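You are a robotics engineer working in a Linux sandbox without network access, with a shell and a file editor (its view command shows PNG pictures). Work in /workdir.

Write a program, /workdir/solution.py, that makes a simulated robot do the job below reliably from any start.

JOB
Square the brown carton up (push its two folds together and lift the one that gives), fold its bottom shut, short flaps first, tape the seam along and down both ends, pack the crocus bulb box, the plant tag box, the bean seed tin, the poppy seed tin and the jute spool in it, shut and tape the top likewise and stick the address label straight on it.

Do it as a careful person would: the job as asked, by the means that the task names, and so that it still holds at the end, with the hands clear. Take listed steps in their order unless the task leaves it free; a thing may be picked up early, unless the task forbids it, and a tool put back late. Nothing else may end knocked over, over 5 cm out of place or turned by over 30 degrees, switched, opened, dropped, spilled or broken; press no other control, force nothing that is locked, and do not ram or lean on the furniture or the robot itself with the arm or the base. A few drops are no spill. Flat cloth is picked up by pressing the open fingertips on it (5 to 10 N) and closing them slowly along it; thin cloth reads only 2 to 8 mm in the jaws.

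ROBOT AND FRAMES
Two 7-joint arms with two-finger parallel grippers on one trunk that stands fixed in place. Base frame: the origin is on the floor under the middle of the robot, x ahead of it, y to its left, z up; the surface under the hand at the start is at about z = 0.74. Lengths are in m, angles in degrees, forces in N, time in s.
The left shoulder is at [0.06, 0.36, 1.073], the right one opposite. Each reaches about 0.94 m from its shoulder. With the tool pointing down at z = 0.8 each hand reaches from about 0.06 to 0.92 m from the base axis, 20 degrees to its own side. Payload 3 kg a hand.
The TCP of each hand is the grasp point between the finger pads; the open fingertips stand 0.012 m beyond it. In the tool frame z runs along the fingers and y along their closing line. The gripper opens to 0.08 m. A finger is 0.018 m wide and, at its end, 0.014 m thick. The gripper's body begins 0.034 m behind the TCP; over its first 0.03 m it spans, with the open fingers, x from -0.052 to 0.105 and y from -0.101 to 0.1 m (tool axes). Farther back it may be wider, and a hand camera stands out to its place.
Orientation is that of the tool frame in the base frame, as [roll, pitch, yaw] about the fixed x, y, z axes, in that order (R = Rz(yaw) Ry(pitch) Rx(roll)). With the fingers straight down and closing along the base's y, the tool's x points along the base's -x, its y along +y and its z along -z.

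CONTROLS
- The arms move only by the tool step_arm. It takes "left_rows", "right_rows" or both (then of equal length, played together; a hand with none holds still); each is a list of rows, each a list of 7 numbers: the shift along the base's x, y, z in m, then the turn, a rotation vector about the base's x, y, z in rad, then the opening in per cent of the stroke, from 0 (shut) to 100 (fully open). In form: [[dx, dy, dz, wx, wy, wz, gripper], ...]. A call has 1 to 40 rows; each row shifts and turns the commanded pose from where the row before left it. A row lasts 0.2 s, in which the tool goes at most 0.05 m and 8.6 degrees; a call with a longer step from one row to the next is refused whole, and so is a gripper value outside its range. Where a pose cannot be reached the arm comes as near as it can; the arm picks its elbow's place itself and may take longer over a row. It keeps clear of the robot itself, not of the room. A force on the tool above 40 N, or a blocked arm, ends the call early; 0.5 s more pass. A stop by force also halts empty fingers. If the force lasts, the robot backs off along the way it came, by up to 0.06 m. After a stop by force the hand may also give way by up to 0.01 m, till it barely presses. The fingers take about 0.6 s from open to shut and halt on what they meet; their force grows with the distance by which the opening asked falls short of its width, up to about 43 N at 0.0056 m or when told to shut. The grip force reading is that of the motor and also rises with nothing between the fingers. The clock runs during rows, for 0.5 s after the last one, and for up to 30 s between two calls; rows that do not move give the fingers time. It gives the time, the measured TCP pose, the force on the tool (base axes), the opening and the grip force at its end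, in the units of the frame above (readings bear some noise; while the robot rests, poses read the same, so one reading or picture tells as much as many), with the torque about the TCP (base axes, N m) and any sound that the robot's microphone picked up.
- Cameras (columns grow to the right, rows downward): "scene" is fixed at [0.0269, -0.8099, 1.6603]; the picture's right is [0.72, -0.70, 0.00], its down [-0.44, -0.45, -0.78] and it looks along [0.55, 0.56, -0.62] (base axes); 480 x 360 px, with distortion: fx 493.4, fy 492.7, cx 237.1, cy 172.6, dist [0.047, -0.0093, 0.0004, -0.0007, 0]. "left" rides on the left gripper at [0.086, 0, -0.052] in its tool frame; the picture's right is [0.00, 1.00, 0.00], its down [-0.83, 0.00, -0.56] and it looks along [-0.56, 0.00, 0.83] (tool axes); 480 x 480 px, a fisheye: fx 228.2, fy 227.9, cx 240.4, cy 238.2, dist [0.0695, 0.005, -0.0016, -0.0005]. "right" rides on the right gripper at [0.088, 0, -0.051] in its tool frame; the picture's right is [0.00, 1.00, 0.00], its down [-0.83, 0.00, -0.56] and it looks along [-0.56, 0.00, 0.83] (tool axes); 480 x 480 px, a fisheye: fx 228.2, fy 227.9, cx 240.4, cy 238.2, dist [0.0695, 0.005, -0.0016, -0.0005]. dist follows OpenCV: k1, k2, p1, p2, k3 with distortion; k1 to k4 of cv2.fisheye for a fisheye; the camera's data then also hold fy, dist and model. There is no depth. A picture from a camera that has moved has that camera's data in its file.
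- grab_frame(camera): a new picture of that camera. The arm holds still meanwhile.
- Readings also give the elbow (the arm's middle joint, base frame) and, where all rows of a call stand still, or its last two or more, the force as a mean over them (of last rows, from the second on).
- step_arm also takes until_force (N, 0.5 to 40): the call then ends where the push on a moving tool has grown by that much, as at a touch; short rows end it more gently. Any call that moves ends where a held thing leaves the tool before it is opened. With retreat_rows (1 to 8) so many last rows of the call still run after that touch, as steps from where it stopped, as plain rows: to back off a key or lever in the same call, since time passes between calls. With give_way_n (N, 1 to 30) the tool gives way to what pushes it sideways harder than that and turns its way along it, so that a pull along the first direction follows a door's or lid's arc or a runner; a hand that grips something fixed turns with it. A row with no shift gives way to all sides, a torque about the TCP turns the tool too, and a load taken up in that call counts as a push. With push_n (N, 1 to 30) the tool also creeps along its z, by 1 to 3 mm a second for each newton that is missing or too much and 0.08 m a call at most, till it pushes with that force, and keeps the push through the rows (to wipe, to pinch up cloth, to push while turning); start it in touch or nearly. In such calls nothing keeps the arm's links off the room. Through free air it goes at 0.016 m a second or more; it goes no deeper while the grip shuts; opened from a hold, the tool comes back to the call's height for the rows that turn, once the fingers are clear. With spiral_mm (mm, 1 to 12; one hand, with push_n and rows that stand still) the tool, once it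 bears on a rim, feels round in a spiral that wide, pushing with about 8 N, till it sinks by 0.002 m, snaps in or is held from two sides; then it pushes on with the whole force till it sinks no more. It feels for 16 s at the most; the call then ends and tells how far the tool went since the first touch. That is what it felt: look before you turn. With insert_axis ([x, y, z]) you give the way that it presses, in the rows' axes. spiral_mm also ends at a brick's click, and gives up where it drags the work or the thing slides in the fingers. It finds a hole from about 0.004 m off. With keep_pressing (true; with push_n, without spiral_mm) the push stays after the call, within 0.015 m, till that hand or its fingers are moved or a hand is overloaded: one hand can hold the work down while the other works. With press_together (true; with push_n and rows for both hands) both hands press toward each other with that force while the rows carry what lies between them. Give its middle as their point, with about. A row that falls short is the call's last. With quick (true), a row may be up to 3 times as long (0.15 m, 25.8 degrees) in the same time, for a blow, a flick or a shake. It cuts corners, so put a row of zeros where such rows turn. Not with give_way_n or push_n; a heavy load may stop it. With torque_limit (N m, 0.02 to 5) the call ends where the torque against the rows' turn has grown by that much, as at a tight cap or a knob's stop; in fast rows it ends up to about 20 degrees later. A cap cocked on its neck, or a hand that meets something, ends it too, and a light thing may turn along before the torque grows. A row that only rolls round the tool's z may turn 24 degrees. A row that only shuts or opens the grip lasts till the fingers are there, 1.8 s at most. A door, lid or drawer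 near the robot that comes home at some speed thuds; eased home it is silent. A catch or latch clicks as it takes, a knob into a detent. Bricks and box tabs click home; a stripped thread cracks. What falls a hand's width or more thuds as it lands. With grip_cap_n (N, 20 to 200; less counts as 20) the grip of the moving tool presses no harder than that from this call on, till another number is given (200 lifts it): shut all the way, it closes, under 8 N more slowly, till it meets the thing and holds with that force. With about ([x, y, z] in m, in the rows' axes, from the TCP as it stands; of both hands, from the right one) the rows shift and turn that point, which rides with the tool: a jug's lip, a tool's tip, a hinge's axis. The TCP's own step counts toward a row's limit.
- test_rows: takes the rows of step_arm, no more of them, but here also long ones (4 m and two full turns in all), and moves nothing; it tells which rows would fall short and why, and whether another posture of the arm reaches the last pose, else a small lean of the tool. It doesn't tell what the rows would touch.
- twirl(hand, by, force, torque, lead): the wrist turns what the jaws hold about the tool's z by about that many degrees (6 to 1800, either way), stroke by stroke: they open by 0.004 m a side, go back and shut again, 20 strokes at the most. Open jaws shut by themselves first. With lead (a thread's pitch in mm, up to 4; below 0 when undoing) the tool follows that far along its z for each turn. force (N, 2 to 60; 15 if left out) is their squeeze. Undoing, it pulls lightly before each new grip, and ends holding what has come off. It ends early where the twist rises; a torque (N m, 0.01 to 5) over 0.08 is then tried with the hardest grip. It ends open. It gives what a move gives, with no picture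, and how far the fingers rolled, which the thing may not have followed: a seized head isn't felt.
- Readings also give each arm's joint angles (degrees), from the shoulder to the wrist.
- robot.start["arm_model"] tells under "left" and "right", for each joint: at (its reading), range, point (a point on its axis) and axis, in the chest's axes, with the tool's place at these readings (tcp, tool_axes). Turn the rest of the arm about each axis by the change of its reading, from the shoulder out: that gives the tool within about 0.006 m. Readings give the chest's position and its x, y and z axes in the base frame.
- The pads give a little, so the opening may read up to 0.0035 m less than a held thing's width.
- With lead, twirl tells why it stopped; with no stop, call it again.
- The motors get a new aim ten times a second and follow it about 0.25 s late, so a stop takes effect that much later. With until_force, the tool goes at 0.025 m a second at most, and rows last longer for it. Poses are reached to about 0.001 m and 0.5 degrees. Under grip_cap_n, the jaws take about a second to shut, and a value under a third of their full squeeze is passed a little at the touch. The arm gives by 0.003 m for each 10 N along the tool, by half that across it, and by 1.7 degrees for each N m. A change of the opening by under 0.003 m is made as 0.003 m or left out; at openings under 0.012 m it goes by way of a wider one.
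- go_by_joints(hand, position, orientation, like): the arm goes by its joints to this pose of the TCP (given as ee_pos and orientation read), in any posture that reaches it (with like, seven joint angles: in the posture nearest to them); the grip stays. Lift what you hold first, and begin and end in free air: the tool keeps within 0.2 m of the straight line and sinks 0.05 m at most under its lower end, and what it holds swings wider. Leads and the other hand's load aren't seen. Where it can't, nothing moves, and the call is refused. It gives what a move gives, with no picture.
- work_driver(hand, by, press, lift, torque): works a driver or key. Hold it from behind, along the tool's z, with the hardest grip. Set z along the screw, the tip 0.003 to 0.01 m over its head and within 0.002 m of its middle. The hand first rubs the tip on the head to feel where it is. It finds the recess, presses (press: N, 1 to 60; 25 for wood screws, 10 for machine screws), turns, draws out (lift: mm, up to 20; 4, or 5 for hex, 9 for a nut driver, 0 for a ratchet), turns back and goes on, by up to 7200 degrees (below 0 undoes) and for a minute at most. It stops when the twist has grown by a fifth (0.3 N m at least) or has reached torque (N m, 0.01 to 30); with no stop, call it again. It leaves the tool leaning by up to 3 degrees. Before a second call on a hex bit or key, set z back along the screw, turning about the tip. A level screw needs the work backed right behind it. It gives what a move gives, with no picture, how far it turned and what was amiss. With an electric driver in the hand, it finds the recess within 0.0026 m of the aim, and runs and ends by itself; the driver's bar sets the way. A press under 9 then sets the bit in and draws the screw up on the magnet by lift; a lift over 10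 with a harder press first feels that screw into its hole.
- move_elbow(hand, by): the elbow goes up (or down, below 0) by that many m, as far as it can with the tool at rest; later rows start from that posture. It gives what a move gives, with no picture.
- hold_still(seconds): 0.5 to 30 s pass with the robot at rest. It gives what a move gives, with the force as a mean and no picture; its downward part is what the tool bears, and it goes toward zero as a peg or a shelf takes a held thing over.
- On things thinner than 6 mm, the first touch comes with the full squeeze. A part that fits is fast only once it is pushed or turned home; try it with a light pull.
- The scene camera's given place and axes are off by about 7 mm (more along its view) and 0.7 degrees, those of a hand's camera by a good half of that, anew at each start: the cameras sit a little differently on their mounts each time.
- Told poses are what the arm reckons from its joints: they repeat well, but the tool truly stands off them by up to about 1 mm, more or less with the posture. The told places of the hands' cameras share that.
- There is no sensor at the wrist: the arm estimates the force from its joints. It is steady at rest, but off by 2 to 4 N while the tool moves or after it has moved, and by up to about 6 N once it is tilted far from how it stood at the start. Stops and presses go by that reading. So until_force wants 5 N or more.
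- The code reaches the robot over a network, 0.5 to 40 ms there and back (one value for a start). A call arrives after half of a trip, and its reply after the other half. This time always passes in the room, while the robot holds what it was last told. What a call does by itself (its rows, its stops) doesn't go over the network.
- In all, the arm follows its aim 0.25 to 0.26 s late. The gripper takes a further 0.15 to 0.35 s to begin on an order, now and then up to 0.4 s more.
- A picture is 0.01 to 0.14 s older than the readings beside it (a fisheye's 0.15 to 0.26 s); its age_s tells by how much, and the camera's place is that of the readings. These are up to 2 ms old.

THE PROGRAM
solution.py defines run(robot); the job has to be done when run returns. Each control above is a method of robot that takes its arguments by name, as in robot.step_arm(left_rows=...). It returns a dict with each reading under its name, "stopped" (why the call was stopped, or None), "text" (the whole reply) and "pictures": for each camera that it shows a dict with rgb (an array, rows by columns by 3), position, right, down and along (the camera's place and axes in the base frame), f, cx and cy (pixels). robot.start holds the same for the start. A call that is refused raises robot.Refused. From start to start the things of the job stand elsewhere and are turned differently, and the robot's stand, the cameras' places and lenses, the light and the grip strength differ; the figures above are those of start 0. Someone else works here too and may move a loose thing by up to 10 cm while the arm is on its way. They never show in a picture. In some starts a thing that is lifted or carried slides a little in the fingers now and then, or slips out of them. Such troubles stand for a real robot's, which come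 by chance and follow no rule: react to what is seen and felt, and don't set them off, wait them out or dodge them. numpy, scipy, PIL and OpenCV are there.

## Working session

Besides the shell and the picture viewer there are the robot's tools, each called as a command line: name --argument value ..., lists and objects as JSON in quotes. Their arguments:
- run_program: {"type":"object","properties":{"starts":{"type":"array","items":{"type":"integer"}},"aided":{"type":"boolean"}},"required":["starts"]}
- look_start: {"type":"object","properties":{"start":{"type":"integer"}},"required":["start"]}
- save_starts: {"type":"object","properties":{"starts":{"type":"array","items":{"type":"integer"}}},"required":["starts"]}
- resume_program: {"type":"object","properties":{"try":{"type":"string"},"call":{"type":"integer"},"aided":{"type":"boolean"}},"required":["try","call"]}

Start 0 reads:
time: 0.0
left_ee_pos: [0.608, 0.266, 0.9893]
left_orientation: [180.0, 0.0, -180.0]
left_contact_force: [0.0, 0.0, 0.0]
left_torque: [0.0, 0.0, 0.0]
left_grip_width: 0.08
left_finger_force: 0.1
left_joint angles: [6.0, 6.7, 3.8, 122.8, -0.6, 50.5, 10.1]
left_elbow: [0.178, 0.342, 1.3769]
right_ee_pos: [0.5778, -0.1726, 1.0809]
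right_orientation: [180.0, 0.0, 179.9]
right_contact_force: [0.0, 0.0, 0.0]
right_torque: [0.0, 0.0, 0.0]
right_grip_width: 0.08
right_finger_force: 0.0
right_joint angles: [15.9, 0.1, 4.0, 116.9, 0.0, 62.9, 20.0]
right_elbow: [0.138, -0.332, 1.3892]
chest position: [-0.0, 0.0001, 1.0729]
chest axes: [[1.0, -0.0002, 0.0], [0.0002, 1.0, 0.0], [0.0, 0.0, 1.0]]
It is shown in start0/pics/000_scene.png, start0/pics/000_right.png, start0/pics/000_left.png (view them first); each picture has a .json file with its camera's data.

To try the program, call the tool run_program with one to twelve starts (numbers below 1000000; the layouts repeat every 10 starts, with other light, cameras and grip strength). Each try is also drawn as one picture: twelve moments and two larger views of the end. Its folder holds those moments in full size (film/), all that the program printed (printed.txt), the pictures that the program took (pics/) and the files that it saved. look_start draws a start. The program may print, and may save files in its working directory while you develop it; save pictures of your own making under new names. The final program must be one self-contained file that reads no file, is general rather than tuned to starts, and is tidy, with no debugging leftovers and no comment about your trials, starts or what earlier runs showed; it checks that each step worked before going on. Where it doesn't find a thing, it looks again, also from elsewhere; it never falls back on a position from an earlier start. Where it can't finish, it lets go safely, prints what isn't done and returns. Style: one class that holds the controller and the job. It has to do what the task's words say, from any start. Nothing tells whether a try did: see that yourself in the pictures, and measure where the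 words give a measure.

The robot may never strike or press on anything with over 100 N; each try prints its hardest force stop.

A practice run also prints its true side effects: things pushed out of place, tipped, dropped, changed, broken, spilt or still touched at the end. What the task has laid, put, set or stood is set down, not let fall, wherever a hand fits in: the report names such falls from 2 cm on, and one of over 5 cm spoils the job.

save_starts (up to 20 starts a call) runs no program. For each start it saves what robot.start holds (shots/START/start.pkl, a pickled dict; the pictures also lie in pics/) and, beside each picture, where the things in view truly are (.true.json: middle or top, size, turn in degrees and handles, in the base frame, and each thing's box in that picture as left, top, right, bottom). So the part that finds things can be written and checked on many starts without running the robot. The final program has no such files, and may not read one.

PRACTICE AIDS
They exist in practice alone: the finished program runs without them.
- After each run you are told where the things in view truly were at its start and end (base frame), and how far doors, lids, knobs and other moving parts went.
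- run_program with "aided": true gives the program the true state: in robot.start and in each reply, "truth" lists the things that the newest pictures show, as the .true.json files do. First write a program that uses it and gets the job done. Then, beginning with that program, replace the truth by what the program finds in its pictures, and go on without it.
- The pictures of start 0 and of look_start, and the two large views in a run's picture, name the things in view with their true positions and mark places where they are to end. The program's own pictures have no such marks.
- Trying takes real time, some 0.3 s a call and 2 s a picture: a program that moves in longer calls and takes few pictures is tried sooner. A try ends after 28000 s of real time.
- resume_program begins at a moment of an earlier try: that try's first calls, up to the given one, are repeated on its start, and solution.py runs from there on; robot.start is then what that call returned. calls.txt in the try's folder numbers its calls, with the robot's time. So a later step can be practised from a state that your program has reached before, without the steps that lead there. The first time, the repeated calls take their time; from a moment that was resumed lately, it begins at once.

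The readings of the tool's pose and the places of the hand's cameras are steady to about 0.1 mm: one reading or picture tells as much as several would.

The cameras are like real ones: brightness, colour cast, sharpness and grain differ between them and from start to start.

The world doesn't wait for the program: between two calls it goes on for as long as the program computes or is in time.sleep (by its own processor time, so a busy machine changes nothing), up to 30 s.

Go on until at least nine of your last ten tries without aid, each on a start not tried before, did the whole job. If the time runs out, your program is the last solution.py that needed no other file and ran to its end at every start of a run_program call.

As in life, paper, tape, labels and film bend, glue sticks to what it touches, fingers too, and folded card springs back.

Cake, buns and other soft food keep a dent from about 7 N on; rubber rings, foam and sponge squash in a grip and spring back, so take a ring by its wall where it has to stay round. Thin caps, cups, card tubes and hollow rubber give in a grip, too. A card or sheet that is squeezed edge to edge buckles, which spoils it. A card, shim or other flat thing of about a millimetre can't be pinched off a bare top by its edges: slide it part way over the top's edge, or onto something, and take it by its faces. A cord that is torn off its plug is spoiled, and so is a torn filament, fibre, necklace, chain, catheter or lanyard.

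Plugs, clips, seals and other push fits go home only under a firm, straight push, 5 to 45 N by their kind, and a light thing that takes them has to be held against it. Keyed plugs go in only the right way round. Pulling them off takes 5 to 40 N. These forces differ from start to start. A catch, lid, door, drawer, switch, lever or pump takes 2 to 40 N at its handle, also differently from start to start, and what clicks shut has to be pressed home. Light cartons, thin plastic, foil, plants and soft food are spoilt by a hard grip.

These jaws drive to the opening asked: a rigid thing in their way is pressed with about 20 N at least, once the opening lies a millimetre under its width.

```bash
cd /workdir; ls -laR . | head -50; cat start0/pics/*.json; nproc; free -g; python3 -V; pip list 2>/dev/null
```

```text
.:
total 16
drwxr-xr-x  4 agent agent 4096 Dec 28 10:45 .
drwxr-xr-x 22 root  root  4096 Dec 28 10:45 ..
drwxr-xr-x  2 agent agent 4096 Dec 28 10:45 pics
drwxr-xr-x  3 agent agent 4096 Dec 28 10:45 start0

./pics:
total 8
drwxr-xr-x 2 agent agent 4096 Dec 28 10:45 .
drwxr-xr-x 4 agent agent 4096 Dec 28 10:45 ..

./start0:
total 12
drwxr-xr-x 3 agent agent 4096 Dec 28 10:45 .
drwxr-xr-x 4 agent agent 4096 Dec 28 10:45 ..
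drwxr-xr-x 2 agent agent 4096 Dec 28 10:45 pics

./start0/pics:
total 1020
drwxr-xr-x 2 agent agent   4096 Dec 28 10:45 .
drwxr-xr-x 3 agent agent   4096 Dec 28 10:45 ..
-rw-r--r-- 1 agent agent    269 Jan  1  1970 000_left.json
-rw-r--r-- 1 agent agent 319915 Jan  1  1970 000_left.png
-rw-r--r-- 1 agent agent    270 Jan  1  1970 000_right.json
-rw-r--r-- 1 agent agent 381824 Jan  1  1970 000_right.png
-rw-r--r-- 1 agent agent    274 Jan  1  1970 000_scene.json
-rw-r--r-- 1 agent agent 314959 Jan  1  1970 000_scene.png
{"position": [0.5212, 0.2652, 1.0417], "right": [-0.0025, 1.0, 0.0008], "down": [0.8265, 0.0016, 0.563], "along": [0.563, 0.0021, -0.8265], "f": 228.2, "cx": 240.4, "cy": 238.2, "fy": 227.9, "dist": [0.0695, 0.005, -0.0016, -0.0005], "model": "fisheye", "age_s": 0.157}{"position": [0.4902, -0.1726, 1.1318], "right": [-0.0018, 1.0, 0.0009], "down": [0.8263, 0.001, 0.5632], "along": [0.5632, 0.0018, -0.8263], "f": 228.2, "cx": 240.4, "cy": 238.2, "fy": 227.9, "dist": [0.0695, 0.005, -0.0016, -0.0005], "model": "fisheye", "age_s": 0.22}{"position": [0.0269, -0.8099, 1.6603], "right": [0.716, -0.6981, 0.0], "down": [-0.436, -0.4472, -0.781], "along": [0.5451, 0.5592, -0.6246], "f": 493.4, "cx": 237.1, "cy": 172.6, "fy": 492.7, "dist": [0.047, -0.0093, 0.0004, -0.0007, 0], "model": "radial", "age_s": 0.073}2
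               total        used        free      shared  buff/cache   available
Mem:               3           0           3           0           0           3
Swap:              0           0           0
Python 3.13.15
```

View /workdir/start0/pics/000_scene.png

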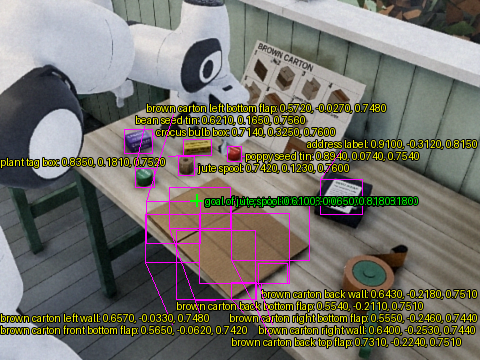

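View /workdir/start0/pics/000_right.png

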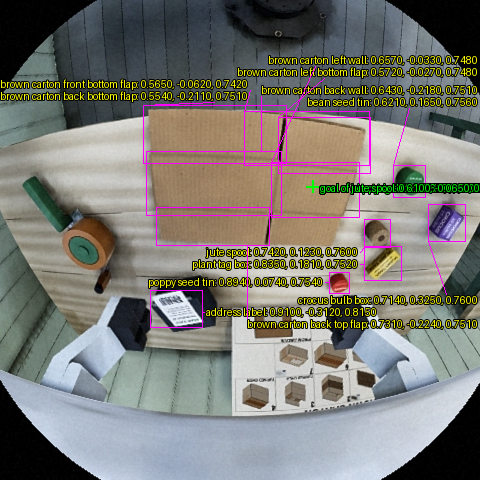

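View /workdir/start0/pics/000_left.png

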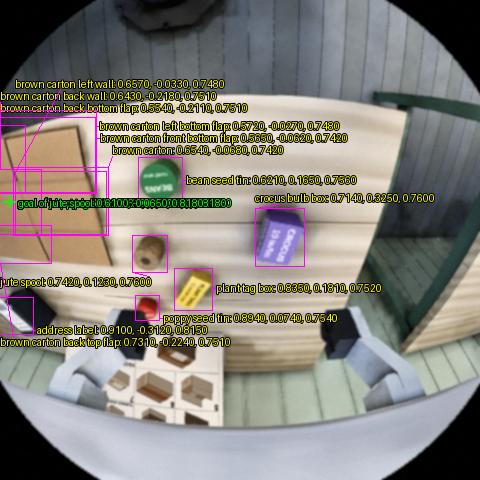

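save_starts --starts '[0,1,2,3,4,5,6,7,8,9,10,11,12,13,14,15,16,17,18,19]'

```text
shots/0: start.pkl, pics/000_scene.true.json, pics/000_right.true.json, pics/000_left.true.json
shots/1: start.pkl, pics/000_scene.true.json, pics/000_right.true.json, pics/000_left.true.json
shots/2: start.pkl, pics/000_scene.true.json, pics/000_right.true.json, pics/000_left.true.json
shots/3: start.pkl, pics/000_scene.true.json, pics/000_right.true.json, pics/000_left.true.json
shots/4: start.pkl, pics/000_scene.true.json, pics/000_right.true.json, pics/000_left.true.json
shots/5: start.pkl, pics/000_scene.true.json, pics/000_right.true.json, pics/000_left.true.json
shots/6: start.pkl, pics/000_scene.true.json, pics/000_right.true.json, pics/000_left.true.json
shots/7: start.pkl, pics/000_scene.true.json, pics/000_right.true.json, pics/000_left.true.json
shots/8: start.pkl, pics/000_scene.true.json, pics/000_right.true.json, pics/000_left.true.json
shots/9: start.pkl, pics/000_scene.true.json, pics/000_right.true.json, pics/000_left.true.json
shots/10: start.pkl, pics/000_scene.true.json, pics/000_right.true.json, pics/000_left.true.json
shots/11: start.pkl, pics/000_scene.true.json, pics/000_right.true.json, pics/000_left.true.json
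shots/12: start.pkl, pics/000_scene.true.json, pics/000_right.true.json, pics/000_left.true.json
shots/13: start.pkl, pics/000_scene.true.json, pics/000_right.true.json, pics/000_left.true.json
shots/14: start.pkl, pics/000_scene.true.json, pics/000_right.true.json, pics/000_left.true.json
shots/15: start.pkl, pics/000_scene.true.json, pics/000_right.true.json, pics/000_left.true.json
shots/16: start.pkl, pics/000_scene.true.json, pics/000_right.true.json, pics/000_left.true.json
shots/17: start.pkl, pics/000_scene.true.json, pics/000_right.true.json, pics/000_left.true.json
shots/18: start.pkl, pics/000_scene.true.json, pics/000_right.true.json, pics/000_left.true.json
shots/19: start.pkl, pics/000_scene.true.json, pics/000_right.true.json, pics/000_left.true.json
```

```bash
cd /workdir; ls -R shots | head -40; python3 -c "
import numpy, scipy, cv2, PIL
print(numpy.__version__, scipy.__version__, cv2.__version__, PIL.__version__)
import importlib
for m in ['matplotlib','mujoco','sklearn','skimage','torch','numba']:
    try:
        importlib.import_module(m); print(m,'yes')
    except Exception as e: print(m,'no')
"; which gcc g++ cc
```

```text
shots:
0
1
10
11
12
13
14
15
16
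17
18
19
2
3
4
5
6
7
8
9

shots/0:
pics
start.pkl

shots/0/pics:
000_left.json
000_left.png
000_left.true.json
000_right.json
000_right.png
000_right.true.json
000_scene.json
000_scene.png
000_scene.true.json

shots/1:
pics
start.pkl
2.3.5 1.16.1 4.12.0 12.3.0
matplotlib no
mujoco yes
sklearn no
skimage no
torch no
numba nowhich: no gcc in (/usr/local/sbin:/usr/local/bin:/usr/sbin:/usr/bin:/sbin:/bin)
which: no g++ in (/usr/local/sbin:/usr/local/bin:/usr/sbin:/usr/bin:/sbin:/bin)
which: no cc in (/usr/local/sbin:/usr/local/bin:/usr/sbin:/usr/bin:/sbin:/bin)
```

```bash
cd /workdir; python3 -c "
import pickle, json
s=pickle.load(open('shots/0/start.pkl','rb'))
for k,v in s.items():
    if k=='pictures':
        for c,p in v.items(): print(c,{a:(b if a!='rgb' else b.shape) for a,b in p.items()})
    else: print(k,':',v)
"; for c in scene right left; do echo $c; python3 -c "
import json
d=json.load(open('shots/0/pics/000_$c.true.json'))
if isinstance(d,dict):
    for k,v in d.items():
        if isinstance(v,list):
            print(k)
            for e in v: print('  ',e)
        else: print(k,v)
else:
    for e in d: print(e)
"; done
```

```text
stopped : None
text : time: 0.0
left_ee_pos: [0.608, 0.266, 0.9893]
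left_orientation: [180.0, 0.0, -180.0]
left_contact_force: [0.0, 0.0, 0.0]
left_torque: [0.0, 0.0, 0.0]
left_grip_width: 0.08
left_finger_force: 0.1
left_joint angles: [6.0, 6.7, 3.8, 122.8, -0.6, 50.5, 10.1]
left_elbow: [0.178, 0.342, 1.3769]
right_ee_pos: [0.5778, -0.1726, 1.0809]
right_orientation: [180.0, 0.0, 179.9]
right_contact_force: [0.0, 0.0, 0.0]
right_torque: [0.0, 0.0, 0.0]
right_grip_width: 0.08
right_finger_force: 0.0
right_joint angles: [15.9, 0.1, 4.0, 116.9, 0.0, 62.9, 20.0]
right_elbow: [0.138, -0.332, 1.3892]
chest position: [-0.0, 0.0001, 1.0729]
chest axes: [[1.0, -0.0002, 0.0], [0.0002, 1.0, 0.0], [0.0, 0.0, 1.0]]
time : 0.0
left_ee_pos : [0.608, 0.266, 0.9893]
left_orientation : [180.0, 0.0, -180.0]
left_contact_force : [0.0, 0.0, 0.0]
left_torque : [0.0, 0.0, 0.0]
left_grip_width : 0.08
left_finger_force : 0.1
left_joint angles : [6.0, 6.7, 3.8, 122.8, -0.6, 50.5, 10.1]
left_elbow : [0.178, 0.342, 1.3769]
right_ee_pos : [0.5778, -0.1726, 1.0809]
right_orientation : [180.0, 0.0, 179.9]
right_contact_force : [0.0, 0.0, 0.0]
right_torque : [0.0, 0.0, 0.0]
right_grip_width : 0.08
right_finger_force : 0.0
right_joint angles : [15.9, 0.1, 4.0, 116.9, 0.0, 62.9, 20.0]
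right_elbow : [0.138, -0.332, 1.3892]
chest position : [-0.0, 0.0001, 1.0729]
chest axes : [[1.0, -0.0002, 0.0], [0.0002, 1.0, 0.0], [0.0, 0.0, 1.0]]
scene {'position': array([ 0.0269, -0.8099,  1.6603]), 'right': array([ 0.716 , -0.6981,  0.    ]), 'down': array([-0.436 , -0.4472, -0.781 ]), 'along': array([ 0.5451,  0.5592, -0.6246]), 'f': 493.4, 'cx': 237.1, 'cy': 172.6, 'fy': 492.7, 'dist': array([ 0.047 , -0.0093,  0.0004, -0.0007,  0.    ]), 'model': 'radial', 'age_s': 0.073, 'rgb': (360, 480, 3)}
right {'position': array([ 0.4902, -0.1726,  1.1318]), 'right': array([-1.8e-03,  1.0e+00,  9.0e-04]), 'down': array([0.8263, 0.001 , 0.5632]), 'along': array([ 0.5632,  0.0018, -0.8263]), 'f': 228.2, 'cx': 240.4, 'cy': 238.2, 'fy': 227.9, 'dist': array([ 0.0695,  0.005 , -0.0016, -0.0005]), 'model': 'fisheye', 'age_s': 0.22, 'rgb': (480, 480, 3)}
left {'position': array([0.5212, 0.2652, 1.0417]), 'right': array([-2.5e-03,  1.0e+00,  8.0e-04]), 'down': array([0.8265, 0.0016, 0.563 ]), 'along': array([ 0.563 ,  0.0021, -0.8265]), 'f': 228.2, 'cx': 240.4, 'cy': 238.2, 'fy': 227.9, 'dist': array([ 0.0695,  0.005 , -0.0016, -0.0005]), 'model': 'fisheye', 'age_s': 0.157, 'rgb': (480, 480, 3)}
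arm_model : {'left': {'at': [6.0, 6.75, 3.79, 122.8, -0.58, 50.45, 10.14], 'range': [[-164.0, 164.0], [-99.0, 99.0], [-164.0, 164.0], [6.0, 174.0], [-164.0, 164.0], [-33.0, 179.0], [-209.0, 119.0]], 'point': [[0.06, 0.36, 0.0], [0.06, 0.36, 0.0], [0.0969, 0.3561, 0.3138], [0.1777, 0.3421, 0.3041], [0.5211, 0.2816, 0.1234], [0.5211, 0.2816, 0.1234], [0.6077, 0.2661, 0.0164]], 'axis': [[0.0, 0.0, -1.0], [0.1045, 0.9945, 0.0], [-0.1168, 0.0123, -0.9931], [0.1696, 0.9855, -0.0078], [-0.7593, 0.1357, 0.6364], [0.176, 0.9844, 0.0001], [-0.0004, 0.0, 1.0]], 'slides': [False, False, False, False, False, False, False], 'tcp': [0.6078, 0.2661, -0.0836], 'tool_axes': [[-1.0, 0.0, -0.0004], [0.0, 1.0, 0.0], [0.0004, 0.0, -1.0]]}, 'right': {'at': [15.92, 0.1, 4.01, 116.92, -0.01, 62.95, 19.97], 'range': [[-164.0, 164.0], [-99.0, 99.0], [-164.0, 164.0], [6.0, 174.0], [-164.0, 164.0], [-33.0, 179.0], [-209.0, 119.0]], 'point': [[0.06, -0.36, 0.0], [0.06, -0.36, 0.0], [0.0606, -0.3598, 0.316], [0.1381, -0.3317, 0.3158], [0.4949, -0.2024, 0.2148], [0.4949, -0.2024, 0.2148], [0.5777, -0.1724, 0.1079]], 'axis': [[0.0, 0.0, 1.0], [-0.2742, 0.9617, 0.0], [0.0017, 0.0005, 1.0], [-0.3407, 0.9402, 0.0001], [0.8375, 0.3036, -0.4544], [-0.3408, 0.9401, -0.0001], [0.0004, 0.0001, -1.0]], 'slides': [False, False, False, False, False, False, False], 'tcp': [0.5778, -0.1724, 0.0079], 'tool_axes': [[-1.0, 0.0007, -0.0004], [0.0007, 1.0, 0.0001], [0.0004, 0.0001, -1.0]]}}
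scene
time_s 0.0
things
   {'name': 'brown carton', 'centre': [0.654, -0.068, 0.742], 'size': [0.22, 0.101, 0.004], 'yaw': -94.0, 'tilt': 0, 'foot_top_z': [0.74, 0.743]}
   {'name': 'crocus bulb box', 'centre': [0.714, 0.325, 0.76], 'size': [0.07, 0.05, 0.04], 'yaw': -13.0, 'tilt': 0, 'foot_top_z': [0.74, 0.78], 'box': [124, 129, 152, 153]}
   {'name': 'brown carton inside', 'top': [0.61, -0.065, 0.818], 'size': [0.208, 0.138], 'yaw': -94.0}
   {'name': 'plant tag box', 'centre': [0.835, 0.181, 0.752], 'size': [0.085, 0.036, 0.024], 'yaw': -32.0, 'tilt': 0, 'foot_top_z': [0.74, 0.764], 'box': [183, 139, 211, 155]}
   {'name': 'bean seed tin', 'centre': [0.621, 0.165, 0.756], 'size': [0.05, 0.05, 0.032], 'yaw': -88.0, 'tilt': 0, 'foot_top_z': [0.74, 0.772], 'box': [135, 168, 154, 187]}
   {'name': 'poppy seed tin', 'centre': [0.894, 0.074, 0.754], 'size': [0.044, 0.044, 0.028], 'yaw': -84.0, 'tilt': 0, 'foot_top_z': [0.74, 0.768], 'box': [227, 146, 241, 161]}
   {'name': 'jute spool', 'centre': [0.742, 0.123, 0.76], 'size': [0.044, 0.044, 0.04], 'yaw': 45.0, 'tilt': 0, 'foot_top_z': [0.74, 0.78], 'box': [178, 156, 194, 175]}
   {'name': 'address label', 'centre': [0.91, -0.312, 0.815], 'size': [0.076, 0.114, 0.0], 'yaw': -73.0, 'tilt': 0, 'foot_top_z': [0.814, 0.816], 'box': [320, 179, 362, 214]}
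   {'name': 'brown carton back bottom flap', 'centre': [0.554, -0.211, 0.751], 'handles': [[0.522, -0.244, 0.751]], 'moves': 'turns', 'axis': [-0.08, -1.0, 0.0], 'pivot': [0.592, -0.214, 0.751], 'now': 0.0, 'shut_open': [90.0, 0.0], 'box': [176, 230, 255, 299]}
   {'name': 'brown carton back wall', 'centre': [0.643, -0.218, 0.751], 'moves': 'turns', 'axis': [-1.0, 0.08, 0.0], 'pivot': [0.634, -0.327, 0.749], 'now': 178.0, 'shut_open': [90.0, 0.0], 'box': [199, 213, 289, 283]}
   {'name': 'brown carton right bottom flap', 'centre': [0.555, -0.246, 0.744], 'handles': [[0.527, -0.22, 0.744]], 'moves': 'turns', 'axis': [0.08, 1.0, -0.03], 'pivot': [0.593, -0.249, 0.744], 'now': -0.0, 'shut_open': [90.0, 0.0], 'box': [231, 282, 256, 299]}
   {'name': 'brown carton right wall', 'centre': [0.64, -0.253, 0.744], 'moves': 'turns', 'axis': [-1.0, 0.08, 0.0], 'pivot': [0.646, -0.178, 0.743], 'now': 2.0, 'shut_open': [90.0, 0.0], 'box': [258, 263, 287, 283]}
   {'name': 'brown carton front bottom flap', 'centre': [0.565, -0.062, 0.742], 'handles': [[0.538, -0.024, 0.742]], 'moves': 'turns', 'axis': [0.08, 1.0, 0.0], 'pivot': [0.603, -0.064, 0.742], 'now': 0.0, 'shut_open': [90.0, 0.0], 'box': [145, 214, 199, 262]}
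   {'name': 'brown carton left bottom flap', 'centre': [0.572, -0.027, 0.748], 'handles': [[0.54, -0.049, 0.749]], 'moves': 'turns', 'axis': [-0.08, -1.0, 0.03], 'pivot': [0.61, -0.03, 0.748], 'now': 0.0, 'shut_open': [90.0, 0.0], 'box': [146, 201, 200, 243]}
   {'name': 'brown carton back top flap', 'centre': [0.731, -0.224, 0.751], 'handles': [[0.761, -0.227, 0.751]], 'moves': 'turns', 'axis': [0.08, 1.0, 0.0], 'pivot': [0.693, -0.222, 0.751], 'now': 0.0, 'shut_open': [90.0, 0.0], 'box': [231, 201, 309, 260]}
   {'name': 'brown carton left wall', 'centre': [0.657, -0.033, 0.748], 'moves': 'turns', 'axis': [-1.0, 0.08, 0.0], 'pivot': [0.651, -0.108, 0.749], 'now': 2.0, 'shut_open': [90.0, 0.0], 'box': [169, 187, 230, 228]}
right
time_s 0.0
things
   {'name': 'brown carton', 'centre': [0.654, -0.068, 0.742], 'size': [0.22, 0.101, 0.004], 'yaw': -94.0, 'tilt': 0, 'foot_top_z': [0.74, 0.743]}
   {'name': 'crocus bulb box', 'centre': [0.714, 0.325, 0.76], 'size': [0.07, 0.05, 0.04], 'yaw': -13.0, 'tilt': 0, 'foot_top_z': [0.74, 0.78], 'box': [428, 204, 465, 241]}
   {'name': 'brown carton inside', 'top': [0.61, -0.065, 0.818], 'size': [0.208, 0.138], 'yaw': -94.0}
   {'name': 'plant tag box', 'centre': [0.835, 0.181, 0.752], 'size': [0.085, 0.036, 0.024], 'yaw': -32.0, 'tilt': 0, 'foot_top_z': [0.74, 0.764], 'box': [364, 246, 401, 280]}
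   {'name': 'bean seed tin', 'centre': [0.621, 0.165, 0.756], 'size': [0.05, 0.05, 0.032], 'yaw': -88.0, 'tilt': 0, 'foot_top_z': [0.74, 0.772], 'box': [393, 165, 425, 197]}
   {'name': 'poppy seed tin', 'centre': [0.894, 0.074, 0.754], 'size': [0.044, 0.044, 0.028], 'yaw': -84.0, 'tilt': 0, 'foot_top_z': [0.74, 0.768], 'box': [329, 272, 349, 293]}
   {'name': 'jute spool', 'centre': [0.742, 0.123, 0.76], 'size': [0.044, 0.044, 0.04], 'yaw': 45.0, 'tilt': 0, 'foot_top_z': [0.74, 0.78], 'box': [364, 219, 390, 247]}
   {'name': 'address label', 'centre': [0.91, -0.312, 0.815], 'size': [0.076, 0.114, 0.0], 'yaw': -73.0, 'tilt': 0, 'foot_top_z': [0.814, 0.816], 'box': [150, 290, 202, 327]}
   {'name': 'brown carton back bottom flap', 'centre': [0.554, -0.211, 0.751], 'handles': [[0.522, -0.244, 0.751]], 'moves': 'turns', 'axis': [-0.08, -1.0, 0.0], 'pivot': [0.592, -0.214, 0.751], 'now': 0.0, 'shut_open': [90.0, 0.0], 'box': [143, 105, 286, 163]}
   {'name': 'brown carton back wall', 'centre': [0.643, -0.218, 0.751], 'moves': 'turns', 'axis': [-1.0, 0.08, 0.0], 'pivot': [0.634, -0.327, 0.749], 'now': 178.0, 'shut_open': [90.0, 0.0], 'box': [146, 151, 281, 215]}
   {'name': 'brown carton right bottom flap', 'centre': [0.555, -0.246, 0.744], 'handles': [[0.527, -0.22, 0.744]], 'moves': 'turns', 'axis': [0.08, 1.0, -0.03], 'pivot': [0.593, -0.249, 0.744], 'now': -0.0, 'shut_open': [90.0, 0.0]}
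   {'name': 'brown carton right wall', 'centre': [0.64, -0.253, 0.744], 'moves': 'turns', 'axis': [-1.0, 0.08, 0.0], 'pivot': [0.646, -0.178, 0.743], 'now': 2.0, 'shut_open': [90.0, 0.0]}
   {'name': 'brown carton front bottom flap', 'centre': [0.565, -0.062, 0.742], 'handles': [[0.538, -0.024, 0.742]], 'moves': 'turns', 'axis': [0.08, 1.0, 0.0], 'pivot': [0.603, -0.064, 0.742], 'now': 0.0, 'shut_open': [90.0, 0.0], 'box': [244, 111, 369, 165]}
   {'name': 'brown carton left bottom flap', 'centre': [0.572, -0.027, 0.748], 'handles': [[0.54, -0.049, 0.749]], 'moves': 'turns', 'axis': [-0.08, -1.0, 0.03], 'pivot': [0.61, -0.03, 0.748], 'now': 0.0, 'shut_open': [90.0, 0.0], 'box': [278, 117, 370, 173]}
   {'name': 'brown carton back top flap', 'centre': [0.731, -0.224, 0.751], 'handles': [[0.761, -0.227, 0.751]], 'moves': 'turns', 'axis': [0.08, 1.0, 0.0], 'pivot': [0.693, -0.222, 0.751], 'now': 0.0, 'shut_open': [90.0, 0.0], 'box': [156, 207, 269, 245]}
   {'name': 'brown carton left wall', 'centre': [0.657, -0.033, 0.748], 'moves': 'turns', 'axis': [-1.0, 0.08, 0.0], 'pivot': [0.651, -0.108, 0.749], 'now': 2.0, 'shut_open': [90.0, 0.0], 'box': [271, 162, 359, 217]}
left
time_s 0.0
things
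   {'name': 'brown carton', 'centre': [0.654, -0.068, 0.742], 'size': [0.22, 0.101, 0.004], 'yaw': -94.0, 'tilt': 0, 'foot_top_z': [0.74, 0.743], 'box': [13, 167, 108, 235]}
   {'name': 'crocus bulb box', 'centre': [0.714, 0.325, 0.76], 'size': [0.07, 0.05, 0.04], 'yaw': -13.0, 'tilt': 0, 'foot_top_z': [0.74, 0.78], 'box': [255, 208, 304, 266]}
   {'name': 'brown carton inside', 'top': [0.61, -0.065, 0.818], 'size': [0.208, 0.138], 'yaw': -94.0}
   {'name': 'plant tag box', 'centre': [0.835, 0.181, 0.752], 'size': [0.085, 0.036, 0.024], 'yaw': -32.0, 'tilt': 0, 'foot_top_z': [0.74, 0.764], 'box': [174, 268, 212, 310]}
   {'name': 'bean seed tin', 'centre': [0.621, 0.165, 0.756], 'size': [0.05, 0.05, 0.032], 'yaw': -88.0, 'tilt': 0, 'foot_top_z': [0.74, 0.772], 'box': [138, 157, 182, 202]}
   {'name': 'poppy seed tin', 'centre': [0.894, 0.074, 0.754], 'size': [0.044, 0.044, 0.028], 'yaw': -84.0, 'tilt': 0, 'foot_top_z': [0.74, 0.768], 'box': [135, 295, 159, 320]}
   {'name': 'jute spool', 'centre': [0.742, 0.123, 0.76], 'size': [0.044, 0.044, 0.04], 'yaw': 45.0, 'tilt': 0, 'foot_top_z': [0.74, 0.78], 'box': [132, 235, 167, 272]}
   {'name': 'address label', 'centre': [0.91, -0.312, 0.815], 'size': [0.076, 0.114, 0.0], 'yaw': -73.0, 'tilt': 0, 'foot_top_z': [0.814, 0.816], 'box': [-10, 297, 33, 334]}
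   {'name': 'brown carton back bottom flap', 'centre': [0.554, -0.211, 0.751], 'handles': [[0.522, -0.244, 0.751]], 'moves': 'turns', 'axis': [-0.08, -1.0, 0.0], 'pivot': [0.592, -0.214, 0.751], 'now': 0.0, 'shut_open': [90.0, 0.0], 'box': [-40, 125, 25, 193]}
   {'name': 'brown carton back wall', 'centre': [0.643, -0.218, 0.751], 'moves': 'turns', 'axis': [-1.0, 0.08, 0.0], 'pivot': [0.634, -0.327, 0.749], 'now': 178.0, 'shut_open': [90.0, 0.0], 'box': [-43, 169, 41, 234]}
   {'name': 'brown carton right bottom flap', 'centre': [0.555, -0.246, 0.744], 'handles': [[0.527, -0.22, 0.744]], 'moves': 'turns', 'axis': [0.08, 1.0, -0.03], 'pivot': [0.593, -0.249, 0.744], 'now': -0.0, 'shut_open': [90.0, 0.0]}
   {'name': 'brown carton right wall', 'centre': [0.64, -0.253, 0.744], 'moves': 'turns', 'axis': [-1.0, 0.08, 0.0], 'pivot': [0.646, -0.178, 0.743], 'now': 2.0, 'shut_open': [90.0, 0.0]}
   {'name': 'brown carton front bottom flap', 'centre': [0.565, -0.062, 0.742], 'handles': [[0.538, -0.024, 0.742]], 'moves': 'turns', 'axis': [0.08, 1.0, 0.0], 'pivot': [0.603, -0.064, 0.742], 'now': 0.0, 'shut_open': [90.0, 0.0], 'box': [-22, 110, 96, 193]}
   {'name': 'brown carton left bottom flap', 'centre': [0.572, -0.027, 0.748], 'handles': [[0.54, -0.049, 0.749]], 'moves': 'turns', 'axis': [-0.08, -1.0, 0.03], 'pivot': [0.61, -0.03, 0.748], 'now': 0.0, 'shut_open': [90.0, 0.0], 'box': [-2, 117, 95, 192]}
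   {'name': 'brown carton back top flap', 'centre': [0.731, -0.224, 0.751], 'handles': [[0.761, -0.227, 0.751]], 'moves': 'turns', 'axis': [0.08, 1.0, 0.0], 'pivot': [0.693, -0.222, 0.751], 'now': 0.0, 'shut_open': [90.0, 0.0], 'box': [-25, 225, 51, 263]}
   {'name': 'brown carton left wall', 'centre': [0.657, -0.033, 0.748], 'moves': 'turns', 'axis': [-1.0, 0.08, 0.0], 'pivot': [0.651, -0.108, 0.749], 'now': 2.0, 'shut_open': [90.0, 0.0], 'box': [15, 171, 106, 234]}
```

```bash
cd /workdir; mkdir -p v; python3 -c "
import pickle, numpy as np, cv2
for cam in ['scene','right','left']:
    ims=[pickle.load(open(f'shots/{i}/start.pkl','rb'))['pictures'][cam]['rgb'] for i in range(12)]
    m=np.vstack([np.hstack(ims[r*4:r*4+4]) for r in range(3)])
    cv2.imwrite(f'v/all_{cam}.png',m[:,:,::-1])
s=pickle.load(open('shots/0/start.pkl','rb'))
cv2.imwrite('v/s0.png',cv2.resize(s['pictures']['scene']['rgb'][:,:,::-1],None,fx=3,fy=3,interpolation=cv2.INTER_CUBIC))
cv2.imwrite('v/r0.png',cv2.resize(s['pictures']['right']['rgb'][:,:,::-1],None,fx=3,fy=3,interpolation=cv2.INTER_CUBIC))
"
```

```text
(no output)
```

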